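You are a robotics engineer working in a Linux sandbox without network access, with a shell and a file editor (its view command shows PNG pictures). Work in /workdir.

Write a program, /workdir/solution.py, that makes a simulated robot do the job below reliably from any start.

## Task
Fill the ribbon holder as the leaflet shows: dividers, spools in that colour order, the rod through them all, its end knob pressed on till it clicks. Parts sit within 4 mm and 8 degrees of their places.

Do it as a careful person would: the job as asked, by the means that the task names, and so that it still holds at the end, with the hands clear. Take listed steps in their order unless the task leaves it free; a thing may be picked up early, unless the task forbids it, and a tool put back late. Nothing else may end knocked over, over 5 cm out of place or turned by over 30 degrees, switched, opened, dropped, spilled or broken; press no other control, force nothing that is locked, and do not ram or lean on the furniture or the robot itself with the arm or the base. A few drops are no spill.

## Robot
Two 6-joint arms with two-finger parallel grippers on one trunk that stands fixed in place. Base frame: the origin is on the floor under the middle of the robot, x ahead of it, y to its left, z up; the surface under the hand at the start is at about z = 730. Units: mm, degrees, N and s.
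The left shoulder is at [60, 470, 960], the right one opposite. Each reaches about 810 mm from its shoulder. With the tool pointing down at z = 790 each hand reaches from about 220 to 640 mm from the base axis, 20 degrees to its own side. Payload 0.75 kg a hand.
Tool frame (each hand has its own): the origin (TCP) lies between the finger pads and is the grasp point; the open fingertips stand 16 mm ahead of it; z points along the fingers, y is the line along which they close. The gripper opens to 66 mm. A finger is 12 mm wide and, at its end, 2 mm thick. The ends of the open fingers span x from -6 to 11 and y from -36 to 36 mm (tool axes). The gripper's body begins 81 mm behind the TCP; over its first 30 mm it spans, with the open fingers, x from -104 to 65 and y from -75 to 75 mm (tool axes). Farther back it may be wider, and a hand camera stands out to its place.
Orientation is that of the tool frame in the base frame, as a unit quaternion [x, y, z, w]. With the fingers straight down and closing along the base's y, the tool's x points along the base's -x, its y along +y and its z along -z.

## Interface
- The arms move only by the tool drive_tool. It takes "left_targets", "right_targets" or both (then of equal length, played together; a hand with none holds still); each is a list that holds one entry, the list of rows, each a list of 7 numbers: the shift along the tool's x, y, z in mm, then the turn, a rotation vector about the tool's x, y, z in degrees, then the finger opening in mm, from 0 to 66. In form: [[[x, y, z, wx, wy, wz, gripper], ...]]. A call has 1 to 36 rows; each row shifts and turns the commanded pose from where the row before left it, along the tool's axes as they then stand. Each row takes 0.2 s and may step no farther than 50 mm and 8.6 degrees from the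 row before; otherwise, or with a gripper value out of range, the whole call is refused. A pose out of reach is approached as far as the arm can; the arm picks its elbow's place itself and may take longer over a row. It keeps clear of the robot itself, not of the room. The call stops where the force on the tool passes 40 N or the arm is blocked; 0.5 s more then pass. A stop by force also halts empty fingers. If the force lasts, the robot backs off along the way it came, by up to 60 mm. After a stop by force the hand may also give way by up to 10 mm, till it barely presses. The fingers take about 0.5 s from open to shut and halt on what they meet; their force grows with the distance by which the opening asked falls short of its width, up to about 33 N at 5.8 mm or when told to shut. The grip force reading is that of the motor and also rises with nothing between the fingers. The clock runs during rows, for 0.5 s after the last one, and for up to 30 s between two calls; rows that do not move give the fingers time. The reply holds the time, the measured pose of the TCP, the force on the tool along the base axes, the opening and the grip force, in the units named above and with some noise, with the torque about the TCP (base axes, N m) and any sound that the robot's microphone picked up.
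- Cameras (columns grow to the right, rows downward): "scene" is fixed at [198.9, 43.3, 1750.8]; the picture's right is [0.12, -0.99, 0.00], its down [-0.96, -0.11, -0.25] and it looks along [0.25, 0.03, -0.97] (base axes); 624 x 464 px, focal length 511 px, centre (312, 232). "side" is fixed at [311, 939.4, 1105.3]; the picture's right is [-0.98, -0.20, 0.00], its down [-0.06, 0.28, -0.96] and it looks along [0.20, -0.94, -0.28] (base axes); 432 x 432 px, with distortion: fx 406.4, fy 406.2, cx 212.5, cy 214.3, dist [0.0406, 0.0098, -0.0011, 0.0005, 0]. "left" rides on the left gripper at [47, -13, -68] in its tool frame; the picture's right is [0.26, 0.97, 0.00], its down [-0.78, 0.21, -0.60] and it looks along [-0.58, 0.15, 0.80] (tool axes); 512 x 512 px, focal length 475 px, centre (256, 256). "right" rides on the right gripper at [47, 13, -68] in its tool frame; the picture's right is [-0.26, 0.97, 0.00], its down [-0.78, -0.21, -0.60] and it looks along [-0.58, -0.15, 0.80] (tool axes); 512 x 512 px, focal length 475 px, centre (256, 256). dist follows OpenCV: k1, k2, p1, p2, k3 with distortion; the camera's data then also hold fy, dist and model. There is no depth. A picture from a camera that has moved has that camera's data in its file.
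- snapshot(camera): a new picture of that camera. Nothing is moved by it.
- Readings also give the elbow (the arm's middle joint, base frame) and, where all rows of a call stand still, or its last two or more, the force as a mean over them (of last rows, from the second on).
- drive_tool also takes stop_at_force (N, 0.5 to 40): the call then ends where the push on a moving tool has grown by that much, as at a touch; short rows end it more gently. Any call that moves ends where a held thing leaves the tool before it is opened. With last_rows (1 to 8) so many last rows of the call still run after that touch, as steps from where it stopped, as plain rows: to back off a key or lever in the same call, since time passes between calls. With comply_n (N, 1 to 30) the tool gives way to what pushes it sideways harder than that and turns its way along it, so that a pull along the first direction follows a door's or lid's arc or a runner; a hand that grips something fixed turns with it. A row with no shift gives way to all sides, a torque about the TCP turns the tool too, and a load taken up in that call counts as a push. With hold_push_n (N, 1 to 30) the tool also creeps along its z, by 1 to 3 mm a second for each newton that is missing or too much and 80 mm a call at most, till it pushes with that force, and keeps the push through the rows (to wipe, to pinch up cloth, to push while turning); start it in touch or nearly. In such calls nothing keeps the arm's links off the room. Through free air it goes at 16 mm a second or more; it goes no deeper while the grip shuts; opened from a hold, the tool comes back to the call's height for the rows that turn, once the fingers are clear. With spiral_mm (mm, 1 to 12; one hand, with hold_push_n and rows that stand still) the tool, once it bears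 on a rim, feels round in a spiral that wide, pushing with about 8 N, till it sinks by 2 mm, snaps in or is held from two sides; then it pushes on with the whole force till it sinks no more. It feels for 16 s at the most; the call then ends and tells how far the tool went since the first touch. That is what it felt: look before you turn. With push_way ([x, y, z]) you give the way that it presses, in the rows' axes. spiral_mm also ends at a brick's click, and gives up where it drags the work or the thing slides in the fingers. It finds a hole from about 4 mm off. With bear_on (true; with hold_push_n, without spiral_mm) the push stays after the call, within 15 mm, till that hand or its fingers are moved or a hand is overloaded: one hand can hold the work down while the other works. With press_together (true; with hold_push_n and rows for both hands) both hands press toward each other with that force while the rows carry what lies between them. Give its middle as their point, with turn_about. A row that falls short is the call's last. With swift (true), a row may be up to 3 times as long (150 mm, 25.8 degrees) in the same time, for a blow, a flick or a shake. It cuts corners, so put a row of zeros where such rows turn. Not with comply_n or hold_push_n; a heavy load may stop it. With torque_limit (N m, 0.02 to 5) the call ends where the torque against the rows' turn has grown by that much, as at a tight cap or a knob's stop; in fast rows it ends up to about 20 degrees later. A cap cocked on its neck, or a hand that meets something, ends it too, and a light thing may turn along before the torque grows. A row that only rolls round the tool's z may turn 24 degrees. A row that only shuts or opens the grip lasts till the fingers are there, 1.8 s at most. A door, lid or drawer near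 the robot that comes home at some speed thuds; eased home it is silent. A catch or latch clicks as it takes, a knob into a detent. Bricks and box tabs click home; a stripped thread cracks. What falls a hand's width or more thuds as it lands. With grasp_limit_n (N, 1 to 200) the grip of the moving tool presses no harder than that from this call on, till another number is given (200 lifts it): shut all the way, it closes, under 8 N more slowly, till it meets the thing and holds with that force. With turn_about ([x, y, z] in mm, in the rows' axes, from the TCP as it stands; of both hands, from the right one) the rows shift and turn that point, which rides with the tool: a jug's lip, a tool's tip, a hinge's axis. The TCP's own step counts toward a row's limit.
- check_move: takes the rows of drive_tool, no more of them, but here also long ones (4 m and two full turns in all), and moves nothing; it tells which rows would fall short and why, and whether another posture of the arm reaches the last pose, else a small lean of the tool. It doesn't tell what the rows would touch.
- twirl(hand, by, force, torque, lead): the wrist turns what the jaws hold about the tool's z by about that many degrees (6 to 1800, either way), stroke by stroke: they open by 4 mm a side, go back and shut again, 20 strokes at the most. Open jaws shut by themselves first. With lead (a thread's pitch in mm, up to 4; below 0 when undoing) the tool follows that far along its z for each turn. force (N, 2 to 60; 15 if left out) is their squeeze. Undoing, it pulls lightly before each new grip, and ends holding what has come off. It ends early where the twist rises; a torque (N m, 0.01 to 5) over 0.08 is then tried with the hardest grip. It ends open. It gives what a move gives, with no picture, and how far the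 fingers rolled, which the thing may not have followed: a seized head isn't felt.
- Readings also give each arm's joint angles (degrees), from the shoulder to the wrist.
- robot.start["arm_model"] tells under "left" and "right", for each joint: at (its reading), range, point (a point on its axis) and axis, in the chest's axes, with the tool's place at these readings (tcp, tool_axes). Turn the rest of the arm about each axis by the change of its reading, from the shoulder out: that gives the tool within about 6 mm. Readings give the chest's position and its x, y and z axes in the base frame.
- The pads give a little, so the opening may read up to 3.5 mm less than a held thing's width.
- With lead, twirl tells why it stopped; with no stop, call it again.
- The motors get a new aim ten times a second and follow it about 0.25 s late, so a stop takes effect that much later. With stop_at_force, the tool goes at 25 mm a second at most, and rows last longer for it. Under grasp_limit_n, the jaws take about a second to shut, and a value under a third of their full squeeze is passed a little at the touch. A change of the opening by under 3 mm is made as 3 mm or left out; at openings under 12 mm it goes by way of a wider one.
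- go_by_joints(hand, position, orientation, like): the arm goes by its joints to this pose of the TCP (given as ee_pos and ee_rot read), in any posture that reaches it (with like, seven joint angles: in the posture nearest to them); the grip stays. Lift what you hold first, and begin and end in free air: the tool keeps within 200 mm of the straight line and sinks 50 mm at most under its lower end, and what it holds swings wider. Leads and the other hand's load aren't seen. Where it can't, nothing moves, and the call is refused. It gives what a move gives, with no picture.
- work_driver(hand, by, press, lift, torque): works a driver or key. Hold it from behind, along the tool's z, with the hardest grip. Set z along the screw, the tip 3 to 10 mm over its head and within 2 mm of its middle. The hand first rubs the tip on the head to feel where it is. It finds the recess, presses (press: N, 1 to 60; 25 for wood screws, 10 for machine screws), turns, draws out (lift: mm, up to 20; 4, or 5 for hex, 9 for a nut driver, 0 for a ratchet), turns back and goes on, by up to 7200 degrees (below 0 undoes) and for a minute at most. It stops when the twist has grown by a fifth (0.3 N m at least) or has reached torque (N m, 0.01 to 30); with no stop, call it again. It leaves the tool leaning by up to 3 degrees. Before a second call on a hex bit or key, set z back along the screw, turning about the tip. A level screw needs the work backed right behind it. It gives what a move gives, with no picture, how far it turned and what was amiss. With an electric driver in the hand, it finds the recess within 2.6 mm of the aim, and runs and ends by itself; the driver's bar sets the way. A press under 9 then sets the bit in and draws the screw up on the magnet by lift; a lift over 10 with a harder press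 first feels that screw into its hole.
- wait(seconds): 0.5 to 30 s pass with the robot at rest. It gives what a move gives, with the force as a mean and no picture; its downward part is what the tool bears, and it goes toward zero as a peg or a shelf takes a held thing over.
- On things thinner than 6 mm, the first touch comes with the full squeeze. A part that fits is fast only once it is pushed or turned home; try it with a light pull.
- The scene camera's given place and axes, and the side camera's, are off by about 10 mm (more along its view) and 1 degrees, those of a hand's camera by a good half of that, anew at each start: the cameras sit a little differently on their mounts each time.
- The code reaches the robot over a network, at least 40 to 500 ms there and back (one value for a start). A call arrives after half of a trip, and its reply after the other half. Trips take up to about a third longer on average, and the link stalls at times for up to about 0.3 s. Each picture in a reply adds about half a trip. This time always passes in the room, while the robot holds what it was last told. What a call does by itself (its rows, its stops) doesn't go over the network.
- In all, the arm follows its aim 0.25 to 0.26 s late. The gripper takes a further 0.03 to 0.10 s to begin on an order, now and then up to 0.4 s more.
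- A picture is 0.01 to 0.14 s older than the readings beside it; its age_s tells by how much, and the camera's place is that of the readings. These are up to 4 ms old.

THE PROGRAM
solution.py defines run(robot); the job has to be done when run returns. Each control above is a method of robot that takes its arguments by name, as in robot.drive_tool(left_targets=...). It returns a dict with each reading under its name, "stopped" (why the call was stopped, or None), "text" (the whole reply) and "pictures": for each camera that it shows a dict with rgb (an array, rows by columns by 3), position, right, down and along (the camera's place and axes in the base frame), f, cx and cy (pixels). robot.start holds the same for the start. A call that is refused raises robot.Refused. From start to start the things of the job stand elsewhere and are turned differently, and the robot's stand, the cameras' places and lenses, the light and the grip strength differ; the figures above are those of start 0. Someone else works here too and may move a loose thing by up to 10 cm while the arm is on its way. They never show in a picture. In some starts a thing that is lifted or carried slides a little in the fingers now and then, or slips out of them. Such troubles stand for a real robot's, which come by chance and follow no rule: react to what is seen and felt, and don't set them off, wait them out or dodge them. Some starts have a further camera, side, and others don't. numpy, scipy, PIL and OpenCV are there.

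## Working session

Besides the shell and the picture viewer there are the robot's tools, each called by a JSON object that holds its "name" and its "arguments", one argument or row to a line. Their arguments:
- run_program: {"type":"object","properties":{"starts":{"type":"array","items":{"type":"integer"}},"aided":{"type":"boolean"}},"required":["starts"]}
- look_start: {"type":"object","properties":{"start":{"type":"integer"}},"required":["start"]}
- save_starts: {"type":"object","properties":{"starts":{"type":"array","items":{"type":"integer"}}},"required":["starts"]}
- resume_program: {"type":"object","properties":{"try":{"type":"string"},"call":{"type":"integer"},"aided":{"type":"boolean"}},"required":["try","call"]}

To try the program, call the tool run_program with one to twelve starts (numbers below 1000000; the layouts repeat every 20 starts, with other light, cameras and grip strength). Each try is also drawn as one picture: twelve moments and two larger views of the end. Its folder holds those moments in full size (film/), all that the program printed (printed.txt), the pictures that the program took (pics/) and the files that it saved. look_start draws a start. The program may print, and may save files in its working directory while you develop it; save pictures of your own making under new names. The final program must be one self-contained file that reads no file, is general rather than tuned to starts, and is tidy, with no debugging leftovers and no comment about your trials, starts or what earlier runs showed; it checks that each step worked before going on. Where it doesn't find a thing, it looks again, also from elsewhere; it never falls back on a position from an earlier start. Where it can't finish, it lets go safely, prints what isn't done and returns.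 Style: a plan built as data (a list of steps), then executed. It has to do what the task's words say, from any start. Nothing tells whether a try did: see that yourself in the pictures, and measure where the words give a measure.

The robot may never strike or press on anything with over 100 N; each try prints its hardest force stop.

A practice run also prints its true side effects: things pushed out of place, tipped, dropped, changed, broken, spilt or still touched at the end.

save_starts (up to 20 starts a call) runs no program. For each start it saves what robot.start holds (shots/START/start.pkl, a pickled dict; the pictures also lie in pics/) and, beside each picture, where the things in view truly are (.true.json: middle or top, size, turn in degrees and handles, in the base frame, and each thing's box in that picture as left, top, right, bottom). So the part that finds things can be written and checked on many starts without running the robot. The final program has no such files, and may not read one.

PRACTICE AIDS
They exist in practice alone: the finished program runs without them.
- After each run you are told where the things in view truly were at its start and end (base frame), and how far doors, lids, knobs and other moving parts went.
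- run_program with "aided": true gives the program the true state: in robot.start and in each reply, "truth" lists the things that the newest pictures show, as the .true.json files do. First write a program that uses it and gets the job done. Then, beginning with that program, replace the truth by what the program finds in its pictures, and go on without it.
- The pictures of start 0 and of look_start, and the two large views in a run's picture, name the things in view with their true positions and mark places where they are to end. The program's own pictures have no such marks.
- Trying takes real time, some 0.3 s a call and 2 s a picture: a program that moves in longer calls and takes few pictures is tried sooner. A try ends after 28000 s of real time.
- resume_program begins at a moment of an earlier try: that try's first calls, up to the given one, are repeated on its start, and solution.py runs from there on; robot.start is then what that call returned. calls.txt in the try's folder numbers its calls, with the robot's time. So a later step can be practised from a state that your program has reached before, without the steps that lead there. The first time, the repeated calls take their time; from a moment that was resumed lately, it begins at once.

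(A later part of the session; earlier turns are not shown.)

```bash
cd /workdir && cat src/3_arm.py src/4_bench.py
```

```text
# ------------------------------------------------------------------ arms

DOWN = turn(y=180)
TRAVEL_HEIGHT = 140
FAST = 36  # mm a row
EASY_ELBOW, USABLE_ELBOW = 50, 37
TRUNK_FRONT, TRUNK_TOP = 180, 945  # the robot's body with its margin, in the base frame


def solve(forward, pose, joints):
    """Joint angles near the given ones at which forward() gives the pose, and the miss that is left."""
    for _ in range(40):
        reached, slopes = forward(joints)[:2]
        miss = twist(pose, reached)
        if abs(miss).max() < 0.002:
            break
        step = np.linalg.solve(slopes.T @ slopes + 1e-4 * np.eye(6), slopes.T @ miss)
        joints = joints + step * min(1, 20 / abs(step).max())
    return joints, abs(miss).max()


def lever(offset):
    """Takes a twist about a point to the same twist about a point at this offset from it."""
    matrix = np.eye(6)
    matrix[:3, 3:] = np.radians(np.cross(np.eye(3), offset)).T
    return matrix


class Chain:
    """An arm's kinematics as the robot reads them, in the base frame."""

    REAL = [0, 1, 3, 4, 5, 6]

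    def __init__(self, start, side):
        model = start["arm_model"][side]
        chest = frame(np.array(start["chest axes"]).T, start["chest position"])
        self.home, self.limits, points, axes = (np.array(model[key])[self.REAL]
                                                for key in ("at", "range", "point", "axis"))
        self.points, self.axes = carry(chest, points), unit(axes @ chest[:3, :3].T)
        self.tool = chest @ frame(np.array(model["tool_axes"]).T, model["tcp"])

    def forward(self, joints):
        """The tool's pose, and its twist for a degree of each joint."""
        pose, axes, points = np.eye(4), [], []
        for axis, point, angle in zip(self.axes, self.points, joints - self.home):
            axes.append(pose[:3, :3] @ axis)
            points.append(carry(pose, point))
            pose = pose @ shift(*point) @ turn(*axis * angle) @ shift(*-point)
        pose = pose @ self.tool
        return pose, np.c_[np.radians(np.cross(axes, pose[:3, 3] - points)), axes].T


class Arm:
    """Moves one hand in the bench frame.

    How far the tool truly lies from its readings is learnt on the way, by a Kalman filter
    that the hand camera feeds.
    """

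    # Errors of the readings: joint zeros, joint sag, the bench's place, and a rest that is local.
    DOUBT = np.r_[0.6, 0.6, 0.8, 2.2, 2.2, 3.2, 0.01, 0.06, 0.1, 0.3, 0.4, 0.01,
                  18, 18, 5, 0.3, 0.3, 1.1, 1.2, 1.2, 1.2, 0.4, 0.4, 0.4]
    LOCAL = slice(18, 24)
    JITTER = np.r_[0.3, 0.3, 0.3, 0.15, 0.15, 0.15]
    STRAIGHT_ELBOW = 22
    STIFFNESS = np.r_[1.2, 3.0, 4.4, 1.3, 1.6, 1.4]  # N m a degree

    def __init__(self, robot, side):
        self.robot, self.side = robot, side
        self.chain = Chain(robot.start, side)
        self.joints = self.chain.home
        self.aim = self.take(robot.start)
        self.opening = 66.0
        self.command = self.joints
        self.read_mount = self.mount = inv(self.aim) @ Picture(robot.start["pictures"][side]).given
        self.mount_spread = np.kron(np.eye(2), self.mount[:3, :3]) * [4, 4, 8, 0.55, 0.55, 0.55]
        self.base = np.eye(4)
        self.errors, self.covariance = np.zeros(len(self.DOUBT)), np.diag(self.DOUBT ** 2)
        self.looked_from = self.aim
        self.held, self.width, self.hold, self.grasped = None, 0, np.eye(4), np.eye(4)

    # What the arm knows about itself.

    def take(self, reply):
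        """Take in a reply's readings."""
        self.reply = reply
        self.gap = reply[self.side + "_opening"]
        self.force = np.array(reply[self.side + "_ft_force"])
        pose = frame(Rotation.from_quat(reply[self.side + "_ee_rot"]).as_matrix(), reply[self.side + "_ee_pos"])
        self.joints = solve(self.chain.forward, pose, np.array(reply[self.side + "_joint angles"])[Chain.REAL])[0]
        return pose

    def forward(self, joints):
        """The tool's true pose at these readings, and its twists for the joints and for the errors."""
        load = self.chain.forward(joints)[1][2]
        pose, slopes = self.chain.forward(joints + self.errors[:6] + self.errors[6:12] * load)
        base = nudge(self.base, self.errors[12:18], np.zeros(3))
        pose, slopes = base @ pose, np.kron(np.eye(2), base[:3, :3]) @ slopes
        return (nudge(pose, self.errors[self.LOCAL]), slopes,
                np.c_[slopes, slopes * load, lever(pose[:3, 3]), np.eye(6)])

    @property
    def tool(self):
        return self.forward(self.joints)[0]

    @property
    def shoulder(self):
        return carry(self.base, self.chain.points[1])

    def pinches(self, width):
        return width - min(4, width * 0.6) < self.gap < width + 2

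    def joints_for(self, pose, seed=None):
        """Joint angles that reach a pose, or None."""
        joints, miss = solve(self.forward, pose, self.chain.home if seed is None else seed)
        if seed is None:
            joints = (joints + 180) % 360 - 180
        within = (joints > self.chain.limits[:, 0] + 3).all() and (joints < self.chain.limits[:, 1] - 3).all()
        return joints if miss < 0.01 and within and joints[2] > self.STRAIGHT_ELBOW else None

    def comfort(self, pose):
        """How far elbow and wrist are from straight, at a pose and on the way down to it; 0 if it can't be had."""
        low = self.joints_for(pose)
        high = None if low is None else self.joints_for(shift(z=max(TRAVEL_HEIGHT - pose[2, 3], 0)) @ pose, low)
        if high is None or abs(low[5]) > 160:
            return 0
        x, _, z = carry(self.chain.forward(low)[0], hand_points(66)).T
        return 0 if ((x < TRUNK_FRONT) & (z < TRUNK_TOP)).any() else min(low[2], high[2], 2.5 * low[4], 2.5 * high[4])

    def picture(self):
        """A new picture from the hand camera; the doubt about the tool grows with the way since the last."""
        picture = Picture(self.robot.snapshot(camera=self.side)["pictures"][self.side])
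        read = picture.given @ inv(self.read_mount)
        self.joints = solve(self.chain.forward, read, self.joints)[0]
        keep = np.ones(len(self.errors))
        keep[self.LOCAL] = np.exp(-norm(twist(read, self.looked_from) * [1, 1, 1, 4, 4, 4]) / 200)
        self.errors = self.errors * keep
        self.covariance = self.covariance * np.outer(keep, keep) + np.diag((1 - keep ** 2) * self.DOUBT ** 2)
        self.covariance[self.LOCAL, self.LOCAL] += np.diag(self.JITTER ** 2)
        self.looked_from = read
        return picture

    def calibrate(self, picture):
        """Find how the camera sits on the hand, from the fingers in its picture."""
        fingers = Thing("fingers", fingers_shape(self.gap), np.eye(4), (0, 0.1, 0, 0, 0, 0))
        fit = Fit(picture, self.mount, [fingers], self.mount_spread)
        if fit.support > 0.6:
            self.mount, self.mount_spread = fit.camera, self.mount_spread @ fit.camera_error()[1]
        return fit.support > 0.6

    def fit(self, picture, things, widen=1.0):
        pose, _, slopes = self.forward(self.joints)
        spread = widen * np.linalg.cholesky(slopes @ self.covariance @ slopes.T)
        return Fit(picture, pose @ self.mount, things, spread, pose[:3, 3])

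    def learn(self, fit):
        """Correct the model of the readings by a fit of the hand camera's picture."""
        slopes = self.forward(self.joints)[2]
        before = slopes @ self.covariance @ slopes.T
        gain = self.covariance @ slopes.T @ inv(before)
        left = fit.spreads[0] @ fit.camera_error()[1]
        self.covariance = self.covariance - gain @ (before - left @ left.T) @ gain.T
        for _ in range(3):
            self.errors = self.errors + gain @ twist(fit.camera @ inv(self.mount), self.tool)

    # Moves.

    def rows(self, commands):
        """The rows that take the robot's aim through these joint commands."""
        rows = []
        for joints in commands:
            start, way = self.aim, twist(self.chain.forward(joints)[0], self.aim)
            count = int(max(norm(way[:3]) / 49, norm(way[3:]) / 8.4)) + 1
            for k in range(1, count + 1):
                row = twist(inv(self.aim) @ nudge(start, way * k / count), np.eye(4)).round(2)
                rows.append([*row.tolist(), float(self.opening)])
                self.aim = self.aim @ nudge(np.eye(4), row)
        self.command = commands[-1]
        return rows

    def drive(self, commands):
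        """Send joint commands; returns why the robot stopped, if it did."""
        rows = self.rows(commands)
        for first in range(0, len(rows), 36):
            reply = self.robot.drive_tool(**{self.side + "_targets": [rows[first:first + 36]]})
            self.take(reply)
            if reply["stopped"]:
                self.settle()
                break
        if self.held and not self.pinches(self.width):
            lost, self.held = self.held, None
            lost.pose, lost.last_pose = None, self.tool @ self.hold
            raise Trouble(f"the {lost.name} slipped out of the fingers")
        return reply["stopped"]

    def settle(self):
        """Command the arm to stay where it is. Rows are relative, so this also fixes where they start from."""
        self.command = self.joints + self.lead(self.joints, 0)
        self.aim = self.chain.forward(self.command)[0]
        try:
            self.take(self.robot.go_by_joints(
                hand=self.side, position=self.aim[:3, 3].tolist(), like=np.insert(self.command, 2, 0).tolist(),
                orientation=Rotation.from_matrix(self.aim[:3, :3]).as_quat().tolist()))
        except self.robot.Refused:
            pass

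    def lead(self, joints, ways):
        """How far the command must lie beyond joints that sag and that slide these ways against friction."""
        load = -self.chain.forward(joints)[1][2]
        sag = np.r_[0, 0.194 * load[1] - 0.11 * load[2], 0.09 * load[2], 0.12 * load[3], 0, 0]
        return ways * np.r_[0.15, 0.07 + 0.085 * load[1], 0.34, 0.09, 0.12, 0.08] - sag

    def pressing(self, pose, force):
        """The joint command with which the tool, held at a pose, presses with this force."""
        joints = solve(self.forward, pose, self.joints)[0]
        torques = np.degrees(force @ self.forward(joints)[1][:3]) / 1000
        return joints + self.lead(joints, 0) + torques / self.STIFFNESS

    def path(self, legs, ease=True):
        """Joint angles, row by row, along straight legs given as (pose, mm a row); None if out of reach."""
        poses = [self.tool] + [pose for pose, _ in legs]
        ways = [twist(end, start) for start, end in zip(poses, poses[1:])]
        lengths = [max(norm(way[:3]), 5 * norm(way[3:]), 0.01) for way in ways]
        path, done = [self.joints], 0
        for start, way, length, (_, pace) in zip(poses, ways, lengths, legs):
            share = 0
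            while share < 1:
                step = min(pace, 3 + 1.5 * done, 0.5 + 0.45 * (sum(lengths) - done) if ease else pace)
                step = min(step, (1 - share) * length + 1e-6)
                share, done = share + step / length, done + step
                path.append(self.joints_for(nudge(start, way * share), path[-1]))
                if path[-1] is None:
                    return None

    def follow(self, path, free=True):
        """Drive along a joint path, leading each joint by as much as it will trail."""
        if path is None:
            raise Trouble(f"the {self.side} hand does not reach that far")
        ways, commands = np.zeros(6), []
        for before, joints in zip(path, path[1:]):
            ways = np.clip(ways + (joints - before) / 0.08, -1, 1)
            commands.append(joints + self.lead(joints, ways))
        stopped = self.drive(commands)
        if free and stopped:
            raise Trouble(f"the {self.side} arm was stopped: {stopped}")

    def move(self, *legs, ease=True, free=True):
        self.follow(self.path(legs, ease), free)

    def travel(self, pose, ease=True):
        """Go to a pose over the top of everything on the bench: straight if that can be, else by the joints."""
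        here = self.tool
        height = max(TRAVEL_HEIGHT, min(here[2, 3], pose[2, 3]))
        stations = [shift(z=height - end[2, 3]) @ end for end in (here, pose) if end[2, 3] < height - 12]
        path = self.path([(station, FAST) for station in (*stations, pose)], ease)
        if path is None or norm(twist(pose, here)[3:]) > 50:
            self.follow(self.swing(pose))
            path = self.path([(pose, FAST)], ease)
        self.follow(path)

    def swing(self, pose):
        """A joint path that rises and then swings to high above a pose, or None."""
        for height in range(TRAVEL_HEIGHT + 30, TRAVEL_HEIGHT - 21, -10):
            start, end = (shift(z=max(height - end[2, 3], 0)) @ end for end in (self.tool, pose))
            rise, joints = self.path([(start, FAST)], False), self.joints_for(end)
            if rise is not None and joints is not None:
                angles = np.linspace(0, np.pi, int(abs(joints - rise[-1]).max() / 4) + 3)[1:, None]
                return np.vstack([rise, rise[-1] + (1 - np.cos(angles)) / 2 * (joints - rise[-1])])
        return None

    def grip(self, opening):
        """Stop pressing on anything, then move the fingers."""
        self.drive([self.joints + self.lead(self.joints, 0)])
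        self.opening = min(opening, 66)
        self.drive([self.command])


# ------------------------------------------------------------------ the bench

BOARD_HEIGHT, BOARD_THICKNESS = 739, 9
WOOD = np.array([210, 175, 125.0])
# Hue, its leeway, and the ranges of saturation and brightness, once the board is balanced to WOOD.
COLOURS = {
    "red": (355, 11, 0.45, 1, 0.25, 1), "orange": (19, 6, 0.6, 1, 0.52, 1), "yellow": (46, 6, 0.58, 1, 0.45, 1),
    "green": (92, 20, 0.3, 1, 0.2, 1), "purple": (272, 25, 0.22, 1, 0.18, 1), "teal": (187, 18, 0.22, 1, 0.2, 1),
    "brown": (22, 10, 0.3, 0.75, 0.1, 0.45), "black": (0, 180, 0, 0.25, 0, 0.33),
}
# The poses in which each kind of part can rest on the board's origin, the usual one first.
RESTS = {
    DIVIDER: [np.eye(4), shift(0, 20, 2) @ turn(x=90)],
    SPOOL: [shift(z=SPOOL_RADIUS), shift(z=SPOOL_HALF) @ turn(x=90)],
    ROD: [shift(0, 73, 11) @ turn(x=2.8)],
    KNOB: [np.eye(4), shift(-9, 0, KNOB_RADIUS) @ turn(y=90), shift(z=KNOB_HEIGHT) @ turn(y=180)],
}
LEVEL_DOUBT, LEANING_DOUBT = np.r_[1.5, 1.5, 0, 0, 0, 2], np.r_[1.5, 1.5, 1.5, 2, 2, 2]


class Part(Thing):
    """A loose thing. Its pose is None while its place is not known."""

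    def __init__(self, name, shape, colour, doubt=LEVEL_DOUBT):
        super().__init__(name, shape, None, doubt)
        self.colour, self.last_pose = colour, None
        self.mark = np.array([0, 9.0, 0]) if shape is ROD else shape.middle  # the middle of what is coloured

    def lose(self):
        self.pose, self.last_pose, self.rides_on = None, self.pose, None


def find_mat(picture):
< truncated lines 313-315 >
                                 indexing="ij"), -1)[:, :, 0]
    top = cv2.remap(cv2.GaussianBlur(np.log(picture.light[..., 0] + 400), (0, 0), 1),
                    np.float32(picture.project(spots)), None, cv2.INTER_LINEAR, borderMode=cv2.BORDER_REPLICATE)
    patch = spots[:2 * margin + 1, :2 * margin + 1] - spots[margin, margin]
    found = []
    for angle in range(-90, 90, 4):
        x, y, _ = np.moveaxis(abs(carry(turn(z=-angle), patch)), -1, 0)
        dark = (x < MAT_X) & (y < MAT_Y) & ((x > 40) | (y > HOLDER_END + 4))
        likeness = cv2.matchTemplate(top, np.float32(~dark), cv2.TM_CCOEFF_NORMED)
        row, column = np.unravel_index(likeness.argmax(), likeness.shape)
        found.append((likeness[row, column], shift(*spots[row + margin, column + margin]) @ turn(z=angle)))
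    return max(found, key=lambda entry: entry[0])[1]


def off_board(points):
    """How far points lie outside the board's outline."""
    return np.maximum(abs(points[..., 0] - np.mean(BOARD_X)) - np.ptp(BOARD_X) / 2, abs(points[..., 1]) - BOARD_Y[1])


def blobs(picture, colour, height, beyond=0):
    """Patches of a colour on the board or so far beyond it, the largest first, each as points at this height."""
    pixels = np.stack(np.meshgrid(*map(np.arange, picture.size)), -1)
    spots = picture.on_level(pixels, height)
    outside, clear = off_board(spots), picture.covered == 0
    board = picture.rgb[(outside < 0) & clear]
    if len(board) < 2000:
        return []
    wood = np.median(board[board[:, 0] >= np.percentile(board[:, 0], 30)], axis=0)
    hue, saturation, value = cv2.split(cv2.cvtColor(np.float32(picture.rgb * WOOD / wood / 255), cv2.COLOR_RGB2HSV))
    centre, leeway, pale, rich, dark, bright = COLOURS[colour]
    mask = (abs((hue - centre + 180) % 360 - 180) <= leeway) & (saturation >= pale) & (saturation <= rich)
    mask &= (value >= dark) & (np.minimum(value, 1) <= bright) & clear & (outside < beyond)
    count, labels = cv2.connectedComponents(cv2.dilate(np.uint8(mask), np.ones((3, 3), np.uint8)))
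    area = (norm(spots - picture.camera[:3, 3], axis=-1) / picture.focal[0]) ** 2 * mask
    sizes = np.bincount(labels.ravel(), area.ravel(), count)
    return [spots[(labels == k) & mask] for k in np.argsort(-sizes) if sizes[k] > 40]


def identify(part, picture, point, screens):
    """How a part lies near a point: the best of fits that start from its rests and from tilted poses."""
    patches = [patch.mean(0) for patch in blobs(picture, part.colour, point[2], 150)]
    pixel = picture.project(next((patch for patch in patches if norm(patch - point) < 40), point))
    floor = -BOARD_THICKNESS * (off_board(point) > 0)
    step = 15 if part.shape is ROD else 30
    rests = RESTS[part.shape]
    tilts = {ROD: (0,), KNOB: (), SPOOL: (35, 65), DIVIDER: (30, 60)}[part.shape]
    level = [(rest, floor, (4, 4, 0, 0, 0, step / 2)) for rest in rests]
    raised = [(turn(x=tilt) @ rest, 10, (5, 5, 7, 12, 12, step / 2))
              for tilt, rest in [*((0, rest) for rest in rests), *((tilt, rests[0]) for tilt in tilts)]]
    guesses = [Thing(part.name, part.shape, part.last_pose, 3 * LEANING_DOUBT)] if part.last_pose is not None else []
    for (rest, height, doubt), angle in itertools.product(level + raised, range(0, 360, step)):
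        pose = turn(z=angle) @ rest
        mark = carry(pose, part.mark)
        place = picture.on_level(pixel, mark[2] + height)
        guesses.append(Thing(part.name, part.shape, shift(*place - mark) @ pose, doubt, shift(*place)))
    camera = picture.camera

    def refit(guess):
        return Fit(picture, camera, [guess], screens=screens).things[0]

    def merit(thing):
        return thing.seen * (thing.support - 0.5) * (0.8 if thing.doubt[2] else 1)

    best = sorted(map(refit, guesses), key=merit)[-8:]
    return max((refit(thing.copy(doubt=LEANING_DOUBT if thing.doubt[2] else LEVEL_DOUBT)) for thing in best), key=merit)


class Bench:
    """Both arms, and what is known about the things on the board."""

    def __init__(self, robot):
        self.robot = robot
        self.left, self.right = self.arms = Arm(robot, "left"), Arm(robot, "right")
        self.board = Thing("board", BOARD, np.eye(4))
        self.holder = Thing("holder", HOLDER, shift(z=MAT_TOP), (1, 1, 0, 0, 0, 0.7))
        self.dividers = [Part(f"divider {k + 1}", DIVIDER, "brown", (1, 0.7, 0, 0, 0, 1)) for k in range(4)]
        self.spools = {colour: Part(f"{colour} spool", SPOOL, colour)
                       for colour in ("red", "orange", "yellow", "green", "purple")}
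        self.rod = Part("rod", ROD, "black", (0.7, 2, 0.3, 0.2, 0, 0.5))
        self.knob = Part("knob", KNOB, "teal")
        self.parts = [*self.dividers, *self.spools.values(), self.rod, self.knob]
        self.overhead = None
        self.slants = itertools.cycle((0, 50, -50))

    def loose(self):
        """The parts that are neither in the holder nor in a hand."""
        return [part for part in self.parts if not part.rides_on and all(arm.held is not part for arm in self.arms)]

    def lying(self):
        """The things whose place is known and that no hand holds."""
        held = [arm.held for arm in self.arms]
        return [self.board, self.holder] + [part for part in self.parts if part.pose is not None and part not in held]

    def park(self, arm):
        """Take a hand to its own side, out of the other's way and out of the scene camera's view."""
        rest = arm.base @ shift(270, 500 if arm is self.left else -500, BOARD_HEIGHT + 240) @ DOWN
        if norm(rest[:3, 3] - arm.tool[:3, 3]) > 50:
            arm.travel(rest, ease=False)
            arm.settle()
        if not arm.held:
            arm.opening = 66

    def make_way(self, arm):
        self.park(self.right if arm is self.left else self.left)

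    # With the scene camera.

    def scene_picture(self):
        for arm in self.arms:
            self.park(arm)
        picture = Picture(self.robot.snapshot(camera="scene")["pictures"]["scene"])
        if self.overhead is not None:
            picture.camera = self.overhead
        return picture

    def find_board(self):
        picture = self.scene_picture()
        mat = find_mat(picture)
        things = [self.board, self.holder.copy(doubt=(4, 4, 0, 0, 0, 4))]
        fit = max((Fit(picture, inv(mat @ turn(z=angle)) @ picture.given, things,
                       np.diag([5, 5, 15, 1, 1, 2.5]), np.zeros(3)) for angle in (0, 180)), key=lambda f: f.matches)
        if fit.support < 0.6:
            raise Trouble("the work board was not found")
        picture.camera = self.overhead = fit.camera
        self.holder.pose = fit.things[1].pose
        pixels = picture.project([(0, 0, 0), (0, 300, 0), (0, -300, 0)])
        picture.camera = picture.given
        middle, left, right = picture.on_level(pixels, BOARD_HEIGHT)
        for arm in self.arms:
            arm.base = inv(shift(*middle) @ turn(z=np.degrees(np.arctan2(*(left - right)[:2] * [-1, 1]))))
        picture.camera = self.overhead
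        for divider, y in zip(self.dividers, RACK_SLOTS):
            divider.pose = shift(RACK_X, y)
        self.rod.pose = shift(STAND_X, STAND_Y + 75, STAND_HEIGHT)
        for part, height in [*((spool, 40) for spool in self.spools.values()), (self.knob, 14)]:
            for patch in blobs(picture, part.colour, height)[:1]:
                part.pose = shift(*patch.mean(0)[:2]) @ RESTS[part.shape][0]
        fit = Fit(picture, self.overhead, [thing.copy(doubt=thing.doubt * [3, 3, 0, 0, 0, 1]) for thing in self.lying()])
        for thing, fitted in zip(self.lying(), fit.things):
            thing.pose = fitted.pose

    def find_holder(self, picture):
        """Follow the holder, and what is in it, if it has been moved."""
        things = [self.holder] + [part for part in self.lying() if part.rides_on]
        screens = [thing for thing in self.lying() if thing not in things]

        def fit_from(x, y, doubt):
            guesses = [thing.copy(shift(x, y) @ thing.pose, doubt if thing is self.holder else np.zeros(6))
                       for thing in things]
            return Fit(picture, self.overhead, guesses, screens=screens)

        fit = fit_from(0, 0, (3, 3, 0, 0, 0, 2))
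        if fit.things[0].support < 0.75:
            fit = max([fit] + [fit_from(x, y, (18, 18, 0, 0, 0, 12)) for x, y in
                               itertools.product(range(-90, 91, 45), repeat=2)], key=lambda f: f.things[0].support)
        say('find_holder', P(fit.things[0].pose), fit.things[0].support)  #dev
        if fit.things[0].support < 0.55:
            raise Trouble("the holder was not found")
        if norm(twist(fit.things[0].pose, self.holder.pose)) > 3:
            for thing, fitted in zip(things, fit.things):
                thing.pose = fitted.pose

    def survey(self):
        """Look from above whether the holder and the loose parts are where they were, and search for the rest."""
        picture = self.scene_picture()
        self.find_holder(picture)
        for part in self.loose():
            if part.pose is not None:
                mark = carry(part.pose, part.mark)
                if not any(norm(patch - mark, axis=1).min() < 20 for patch in blobs(picture, part.colour, mark[2], 150)):
                    part.lose()
        for part in self.loose():
            if part.pose is None:
                self.locate(part, picture)

    def cover_parts(self, picture):
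        for part in self.lying()[2:]:
            picture.cover(carry(part.pose, part.shape.corners))

    def sightings(self, part, scene):
        """Where a part may be: at patches of its colour, where it was last, or at patches that the hands then see."""
        def patches(picture):
            self.cover_parts(picture)
            return [patch.mean(0) for patch in blobs(picture, part.colour, 15)[:2] + blobs(picture, part.colour, 15, 150)[:3]]

        yield from patches(scene)
        if part.last_pose is not None:
            yield np.r_[carry(part.last_pose, part.mark)[:2], 15]
        for y, x in itertools.product((-260, -90, 90, 260), (-140, 40)):
            point = np.array([x, y, 0.0])
            picture = self.view(self.nearest(point), point, 280)
            yield from patches(picture)[:2] if picture else ()

    def locate(self, part, scene):
        """Look with a hand camera at each place where a part may be, till it is made out."""
        tried = []
        for point in self.sightings(part, scene):
            if any(norm(point - earlier) < 25 for earlier in tried):
                continue
            tried.append(point)
            for _ in range(2):
                picture = self.view(self.nearest(point), point, 230 if part.shape is ROD else 160, next(self.slants))
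                if picture is None:
                    continue
                self.cover_parts(picture)
                found = identify(part, picture, point, self.lying())
                say('LOCATE', part.name, point, P(found.pose), found.seen, '%.2f' % found.support, found.doubt[2])  #dev
                if found.seen > 25 and found.support > 0.7:
                    part.pose, part.doubt = found.pose, found.doubt
                    return

    # With the hand cameras.

    def vantage(self, arm, point, distance, slant=0):
        """A pose within reach from which the hand camera looks at a point, or None."""
        bearing = np.degrees(np.arctan2(*(point - arm.shoulder)[1::-1]))
        for extra, lean in itertools.product((0, 40, 80, 130), (0, 10, 20, -20)):
            pose = turn(z=bearing * 0.6 + slant) @ turn(y=-lean) @ DOWN
            camera = pose @ arm.mount
            pose = shift(*(point - camera[:3, 3] - (distance + extra) * camera[:3, 2])) @ pose
            if pose[2, 3] > HOLDER_TOP + 25 and arm.comfort(pose) > USABLE_ELBOW:
                return pose
        return None

    def nearest(self, point):
        """The hand that is best placed to look at a point."""
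        return min(self.arms, key=lambda arm: norm(point - arm.shoulder) + 300 * bool(arm.held))

    def view(self, arm, point, distance, slant=0):
        """Go and look at a point; returns the picture, or None if the hand cannot get there."""
        pose = self.vantage(arm, point, distance, slant)
        if pose is None:
            return None
        self.make_way(arm)
        arm.travel(pose)
        return self.look(arm)

    def look(self, arm, focus=None, doubt=None):
        """Take a picture with a hand camera and bring the arm and all things in view up to date."""
        picture = arm.picture()
        picture.cover_fingers(arm.mount, arm.gap)
        if arm.held:
            self.look_at_held(arm, picture)
            picture.cover(carry(arm.hold, arm.held.shape.corners))
        things = self.lying()
        guesses = [thing.copy(doubt=doubt if thing is focus else None) for thing in things]
        fit = arm.fit(picture, guesses)
        holder = fit.things[1]
        if fit.support < 0.6 or holder.seen > 30 and holder.support < 0.7:
            guesses[1].doubt = 4 * guesses[1].doubt
            wider = arm.fit(picture, guesses, 2.5 if fit.support < 0.6 else 1)
            fit = wider if wider.support > fit.support + 0.03 else fit
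        trusted = fit.support > 0.55 and fit.matches > 25
        if trusted:
            arm.learn(fit)
        self.adopt(things, fit, trusted)
        picture.camera = arm.tool @ arm.mount
        return picture

    def adopt(self, things, fit, trusted):
        """Take over the fitted poses of the things that were seen well."""
        holder = self.holder.pose
        for thing, fitted in zip(things, fit.things):
            thing.seen, thing.support = fitted.seen, fitted.support * trusted
            if thing.seen > 15 and thing.support > 0.5:
                thing.pose = fitted.pose
            elif thing.rides_on:
                thing.pose = self.holder.pose @ inv(holder) @ thing.pose

    def look_at_held(self, arm, picture):
        """Find the held part between the fingertips, where it can rock and slide a little or, in a slip, a lot."""
        part = arm.held
        steady, slipped = (
            Fit(picture, arm.mount, [Thing(part.name, part.shape, arm.grasped, play, shift(z=13))]).things[0]
            for play in ((0.6, 0.3, 0.6, 2, 1.5, 0.7), (4, 0.4, 4, 3, 8, 1.5)))
        if slipped.support > max(steady.support + 0.12, 0.6) and slipped.seen > 0.6 * steady.seen:
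            steady, arm.grasped = slipped, slipped.pose
        part.seen, part.support = steady.seen, steady.support
        if steady.support > 0.6:
            arm.hold = steady.pose

    def confirm(self, arm, thing, doubt=None):
        """Look, and make sure that this thing is where it is thought to be."""
        self.look(arm, thing, doubt)
        if thing.seen < 15 or thing.support < 0.5:
            if thing is not self.holder:
                thing.lose()
            raise Trouble(f"the {thing.name} is not where it was expected")
```

```bash
cd /workdir && cat src/5_handling.py; sed -n 28,42p src/4_bench.py
```

```text
# ------------------------------------------------------------------ handling

class Grip:
    """A pose of the tool in a part's frame, and the part's width between the fingers."""

    def __init__(self, tool, width):
        self.tool, self.width = tool, width


def pinch(point, width, lean, beyond):
    """The grip that closes along a pose's y axis, leans from its z axis and ends so far beyond its origin."""
    return Grip(point @ turn(y=-lean) @ DOWN @ shift(z=beyond - FINGER_END), width)


def skim(lean):
    """How far beyond a flat divider's middle the fingers may end, at this lean from the vertical."""
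    return (1.7 - 5.05 * np.sin(np.radians(abs(lean)))) / np.cos(np.radians(lean))


LEANS = (10, 15, 20, 25, 30, 35)
TIPPING = (50, -45, 45, 55, -40, -50, 60, 70, -70, 80, -80, 90)
# The grips with which parts are fitted, then those that serve only to move them or stand them up; the best first.
FITTING = {
    DIVIDER: [pinch(shift(-13, 0, 21), 4, lean, 0) for lean in LEANS],
    SPOOL: [pinch(shift(z=SPOOL_RADIUS - 9), 18, lean, 0) for lean in LEANS],
    ROD: [pinch(shift(y=11) @ turn(z=-90), 22, lean, 8) for lean in (25, 30, 35)],
    KNOB: [pinch(shift(z=10.5), 22, -35, 6.5)],
}
MOVING = {
    DIVIDER: [*FITTING[DIVIDER], *(pinch(shift(z=26), 4, lean, 0) for lean in (0, -15, -30, 45)),
              *(pinch(shift(z=20.4) @ turn(x=90), 41, lean, skim(lean)) for lean in (0, 15, -15)),
              *(pinch(shift(z=17) @ turn(z=90), 62, lean, skim(90 - abs(lean))) for lean in TIPPING)],
    SPOOL: [*FITTING[SPOOL], *(pinch(turn(z=90), 53, lean, 5) for lean in (*TIPPING, 20, 0))],
    ROD: [*FITTING[ROD], *(pinch(shift(y=y) @ turn(z=spin), 9, 0, 5) for y in (-50, -90, -15) for spin in (90, -90))],
    KNOB: [pinch(shift(z=9.5), 22, lean, 5.5) for lean in (*LEANS, 0, *range(-10, -181, -10), *range(40, 180, 10))],
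}
# The turns that leave a part looking the same.
LIKENESSES = {
    DIVIDER: [turn(z=flip) for flip in (0, 180)],
    SPOOL: [turn(y=spin) @ turn(z=flip) for spin in range(0, 360, 15) for flip in (0, 180)],
    ROD: [turn(y=spin) for spin in range(0, 360, 20)],
    KNOB: [turn(z=spin) for spin in range(0, 360, 20)],
}

Hold = namedtuple("Hold", "arm grip pose opening ease merit")
NO_HOLD = Hold(None, None, None, 0, 0, -np.inf)


def retreat(tool):
    """The steepest way up that stays between the fingers."""
    return unit((0, 0, 1) - tool[2, 1] * tool[:3, 1])


def leg(one, other, arms, grips, elbow):
    """The best pair of holds, with one hand and grip, at two places; None if there is none."""
    for grip in grips:
        pairs = [(one(arm, grip), other(arm, grip)) for arm in arms
                 if one(arm, grip).ease > elbow and other(arm, grip).ease > elbow]
        if pairs:
            return max(pairs, key=lambda pair: pair[0].merit + pair[1].merit)
    return None


class Handler(Bench):
    """Takes parts from where they lie to where they are needed."""

    def __init__(self, robot):
        super().__init__(robot)
        self.misses = deque(maxlen=3)  # tool poses at which a grasp has just failed

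    def free(self, points, margins, but):
        """Whether these points keep clear of what stands on the board."""
        return not any(thing.shape.meets(carry(inv(thing.pose), points), margins)
                       for thing in self.lying() if thing is not but)

    def room(self, part, tool, width):
        """The opening with which the hand fits round a part, at this pose and on its way there; 0 if none."""
        if tool[2, 2] > -0.45 or abs(tool[2, 1]) > 0.8 or any(abs(twist(tool, miss)).max() < 4 for miss in self.misses):
            return 0
        for play, margin in ((28, 2), (12, 1.5), (6, 0.5)):
            opening = min(width + play, 66)
            hand = hand_points(opening)
            points, margins = carry(tool, hand), 0.07 * (FINGER_END - hand[:, 2])
            above = points[:, 2] + BOARD_THICKNESS * (off_board(points) > margins) > margins - 0.5
            if above.all() and all(self.free(points + back * retreat(tool), margin + margins, part) for back in (0, 20)):
                return opening
        return 0

    def place(self, part, pose):
        """A function that gives the best hold, for a hand and a grip, on a part that lies at this pose."""
        @functools.cache
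        def best_hold(arm, grip):
            holds = [NO_HOLD]
            for likeness in LIKENESSES[part.shape]:
                tool = pose @ likeness @ grip.tool
                opening = self.room(part, tool, grip.width)
                ease = min(arm.comfort(tool), 70 if opening >= grip.width + 12 else EASY_ELBOW) if opening else 0
                if ease > USABLE_ELBOW:
                    merit = ease + opening - 0.2 * norm(twist(tool, DOWN)[3:]) + 40 * -tool[2, 2] - 40 * abs(tool[2, 1])
                    holds.append(Hold(arm, grip, pose @ likeness, opening, ease, merit))
            return max(holds, key=lambda hold: hold.merit)
        return best_hold

    def spots(self, part):
        """Free places on the board where a part can rest, those that lie best for both hands first."""
        middle = carry(self.left.base, (300, 0, 0))[1]
        corners = part.shape.corners
        bulk = np.array(list(itertools.product(*(np.linspace(low, high, int((high - low) / 12) + 2)
                                                 for low, high in zip(corners.min(0), corners.max(0))))))
        choices = itertools.product((-178, -110, -40, 95), range(-300, 301, 25), range(-180, 180, 30),
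                                    range(len(RESTS[part.shape])))
        for x, y, angle, rest in sorted(choices, key=lambda c: c[0] + abs(c[1] - middle) + 1.5 * abs(c[2]) + 150 * c[3]):
            pose = shift(x, y) @ turn(z=angle) @ RESTS[part.shape][rest]
            points = carry(pose, bulk)
            beside_mat = (abs(points[:, :2]) > (MAT_X + 3, MAT_Y + 3)).any(1)
            if beside_mat.all() and off_board(points).max() < -5 and self.free(points, np.full(len(bulk), 12), part):
                yield self.place(part, pose)

    def route(self, part, goal, arms):
        """The first leg of a part's way to its goal: the hold to take, and that at a spot if the leg falls short."""
        @functools.cache
        def end(arm, grip):
            ease = min(arm.comfort(goal @ grip.tool), 70)
            return Hold(arm, grip, goal, 0, ease, ease)

        def last_leg(place, elbow):
            return leg(end, place, arms, FITTING[part.shape], elbow)

        def relay(one, other, elbow=USABLE_ELBOW):
            return leg(one, other, self.arms, MOVING[part.shape], elbow)

        start = self.place(part, part.pose)
        direct = last_leg(start, EASY_ELBOW) or last_leg(start, USABLE_ELBOW)
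        if direct:
            return direct[1], None
        spots = list(itertools.islice(self.spots(part), 200))
        for first, last, count in ((EASY_ELBOW, EASY_ELBOW, 20), (EASY_ELBOW, USABLE_ELBOW, 20),
                                   (USABLE_ELBOW, USABLE_ELBOW, len(spots))):
            for spot in spots[:count]:
                if relay(start, spot, first) and last_leg(spot, last):
                    return relay(start, spot, first)
        lasts = list(itertools.islice((spot for spot in spots if last_leg(spot, USABLE_ELBOW)), 12))
        for elbow, spot in itertools.product((EASY_ELBOW, USABLE_ELBOW), spots):
            if relay(start, spot, elbow) and any(relay(spot, last, elbow) for last in lasts):
                return relay(start, spot, elbow)
        self.misses.clear()
        raise Trouble(f"the {part.name} lies so that no hand can bring it to its place")

    def fetch(self, part, goal, arms):
        """Get a part into one of these hands, ready to be fitted, handing it over by way of the board if need be."""
        if part.pose is None:
            raise Trouble(f"the {part.name} was not found")
        for _ in range(5):
            hold, spot = self.route(part, goal, arms)
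            say('route', part.name, hold.arm.side, 'width', hold.grip.width, 'open', hold.opening, 'ease %.0f' % hold.ease, 'tool', twist(hold.pose @ hold.grip.tool, DOWN), 'grip', twist(hold.grip.tool, DOWN), 'spot', None if spot is None else (P(spot.pose), round(spot.ease)))  #dev
            self.pick(part, hold)
            if spot is None:
                return hold.arm
            self.set_down(spot)
        raise Trouble(f"the {part.name} did not get within reach")

    def pick(self, part, hold):
        arm = hold.arm
        self.make_way(arm)
        self.grasp(part, hold, 40 * retreat(hold.pose @ hold.grip.tool))
        part.rides_on = None
        arm.move((shift(*20 * retreat(arm.tool)) @ arm.tool, 7), (shift(*60 * retreat(arm.tool)) @ arm.tool, FAST), ease=False)

    def grasp(self, part, hold, approach):
        """Close a hand on a part, coming from this offset and looking on the way."""
        arm, grip, part.pose = hold.arm, hold.grip, hold.pose
        arm.opening = hold.opening
        arm.travel(shift(*approach) @ part.pose @ grip.tool)
        self.confirm(arm, part, 2 * part.doubt)
        for share in (0.3, 0) if hold.opening < grip.width + 20 else (0,):
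            for _ in range(4):
                target = shift(*share * approach) @ part.pose @ grip.tool
                arm.move((target, 12 if hold.opening >= grip.width + 20 else 4), free=False)
                self.confirm(arm, part)
                miss = twist(inv(shift(*share * approach) @ part.pose @ grip.tool) @ arm.tool, np.eye(4))
                say('  miss', miss)  #dev
                if (abs(miss[:3]) < (2, 1.2, 2)).all():
                    break
        tool = arm.tool  #dev
        if norm(miss[:3]) < 5:
            arm.grip(0)
        say('  gap', arm.gap, arm.reply[arm.side + '_grip_force'], twist(inv(tool) @ arm.tool, np.eye(4)))  #dev
        if not arm.pinches(grip.width):
            self.misses.append(part.pose @ grip.tool)
            part.lose()
            arm.grip(hold.opening)
            raise Trouble(f"the {part.name} was not gripped")
        slide = twist(inv(arm.tool) @ part.pose @ grip.tool, np.eye(4)) * [1, 0, 1, 0, 1, 0]
        arm.held, arm.width = part, grip.width
        arm.hold = arm.grasped = nudge(np.eye(4), slide) @ inv(grip.tool)

    def lower(self, arm, pose, depth):
        """Let the held part down to so far below a pose, in steps that cannot press hard; returns the height left."""
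        height = (arm.tool @ arm.hold - pose)[2, 3]
        while height > -depth + 1:
            target = max(height - 4.5, -depth) if height < 8 else 2
            arm.move((shift(z=target) @ pose @ inv(arm.hold), 4), free=False)
            before, height = height, (arm.tool @ arm.hold - pose)[2, 3]
            say('  lower %.1f' % target, twist(arm.tool @ arm.hold, pose), arm.force)  #dev
            if before - height < 0.5 * (before - target):
                break
        return height

    def release(self, arm, opening):
        part, arm.held = arm.held, None
        part.pose = arm.tool @ arm.hold
        arm.grip(opening)
        away = unit(retreat(arm.tool) - arm.tool[:3, 2])
        arm.move((shift(*22 * away) @ arm.tool, 7), (shift(*40 * away) @ arm.tool, FAST), ease=False)

    def set_down(self, spot):
        arm, part = spot.arm, spot.arm.held
        arm.travel(shift(z=10) @ spot.pose @ inv(arm.hold))
        self.look(arm)
        self.lower(arm, spot.pose, 6)
        self.release(arm, spot.opening)
        part.pose, part.doubt = nudge(spot.pose, twist(part.pose, spot.pose) * [1, 1, 0, 0, 0, 1]), LEVEL_DOUBT
        before = part.pose  #dev
        self.confirm(arm, part, 2 * part.doubt)
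        say('  stands', twist(part.pose, before))  #dev

    def empty_hands(self):
        """Set down what the hands hold, on any spots that they reach."""
        for arm in (arm for arm in self.arms if arm.held):
            grip = Grip(inv(arm.hold), arm.width)
            spot = next((spot(arm, grip) for spot in self.spots(arm.held) if spot(arm, grip).ease), None)
            if spot is None:
                raise Trouble(f"there is no room to put the {arm.held.name} down")
            self.make_way(arm)
            self.set_down(spot)
        self.mark = np.array([0, 9.0, 0]) if shape is ROD else shape.middle  # the middle of what is coloured

    def lose(self):
        self.pose, self.last_pose, self.rides_on = None, self.pose, None


def find_mat(picture):
    """The pose, in the base frame, of the dark mat that frames the holder."""
    step, margin = 4, 35
    spots = np.stack(np.meshgrid(np.arange(0, 900, step), np.arange(-700, 700, step), BOARD_HEIGHT,
                                 indexing="ij"), -1)[:, :, 0]
    top = cv2.remap(cv2.GaussianBlur(np.log(picture.light[..., 0] + 400), (0, 0), 1),
                    np.float32(picture.project(spots)), None, cv2.INTER_LINEAR, borderMode=cv2.BORDER_REPLICATE)
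    patch = spots[:2 * margin + 1, :2 * margin + 1] - spots[margin, margin]
    found = []
```

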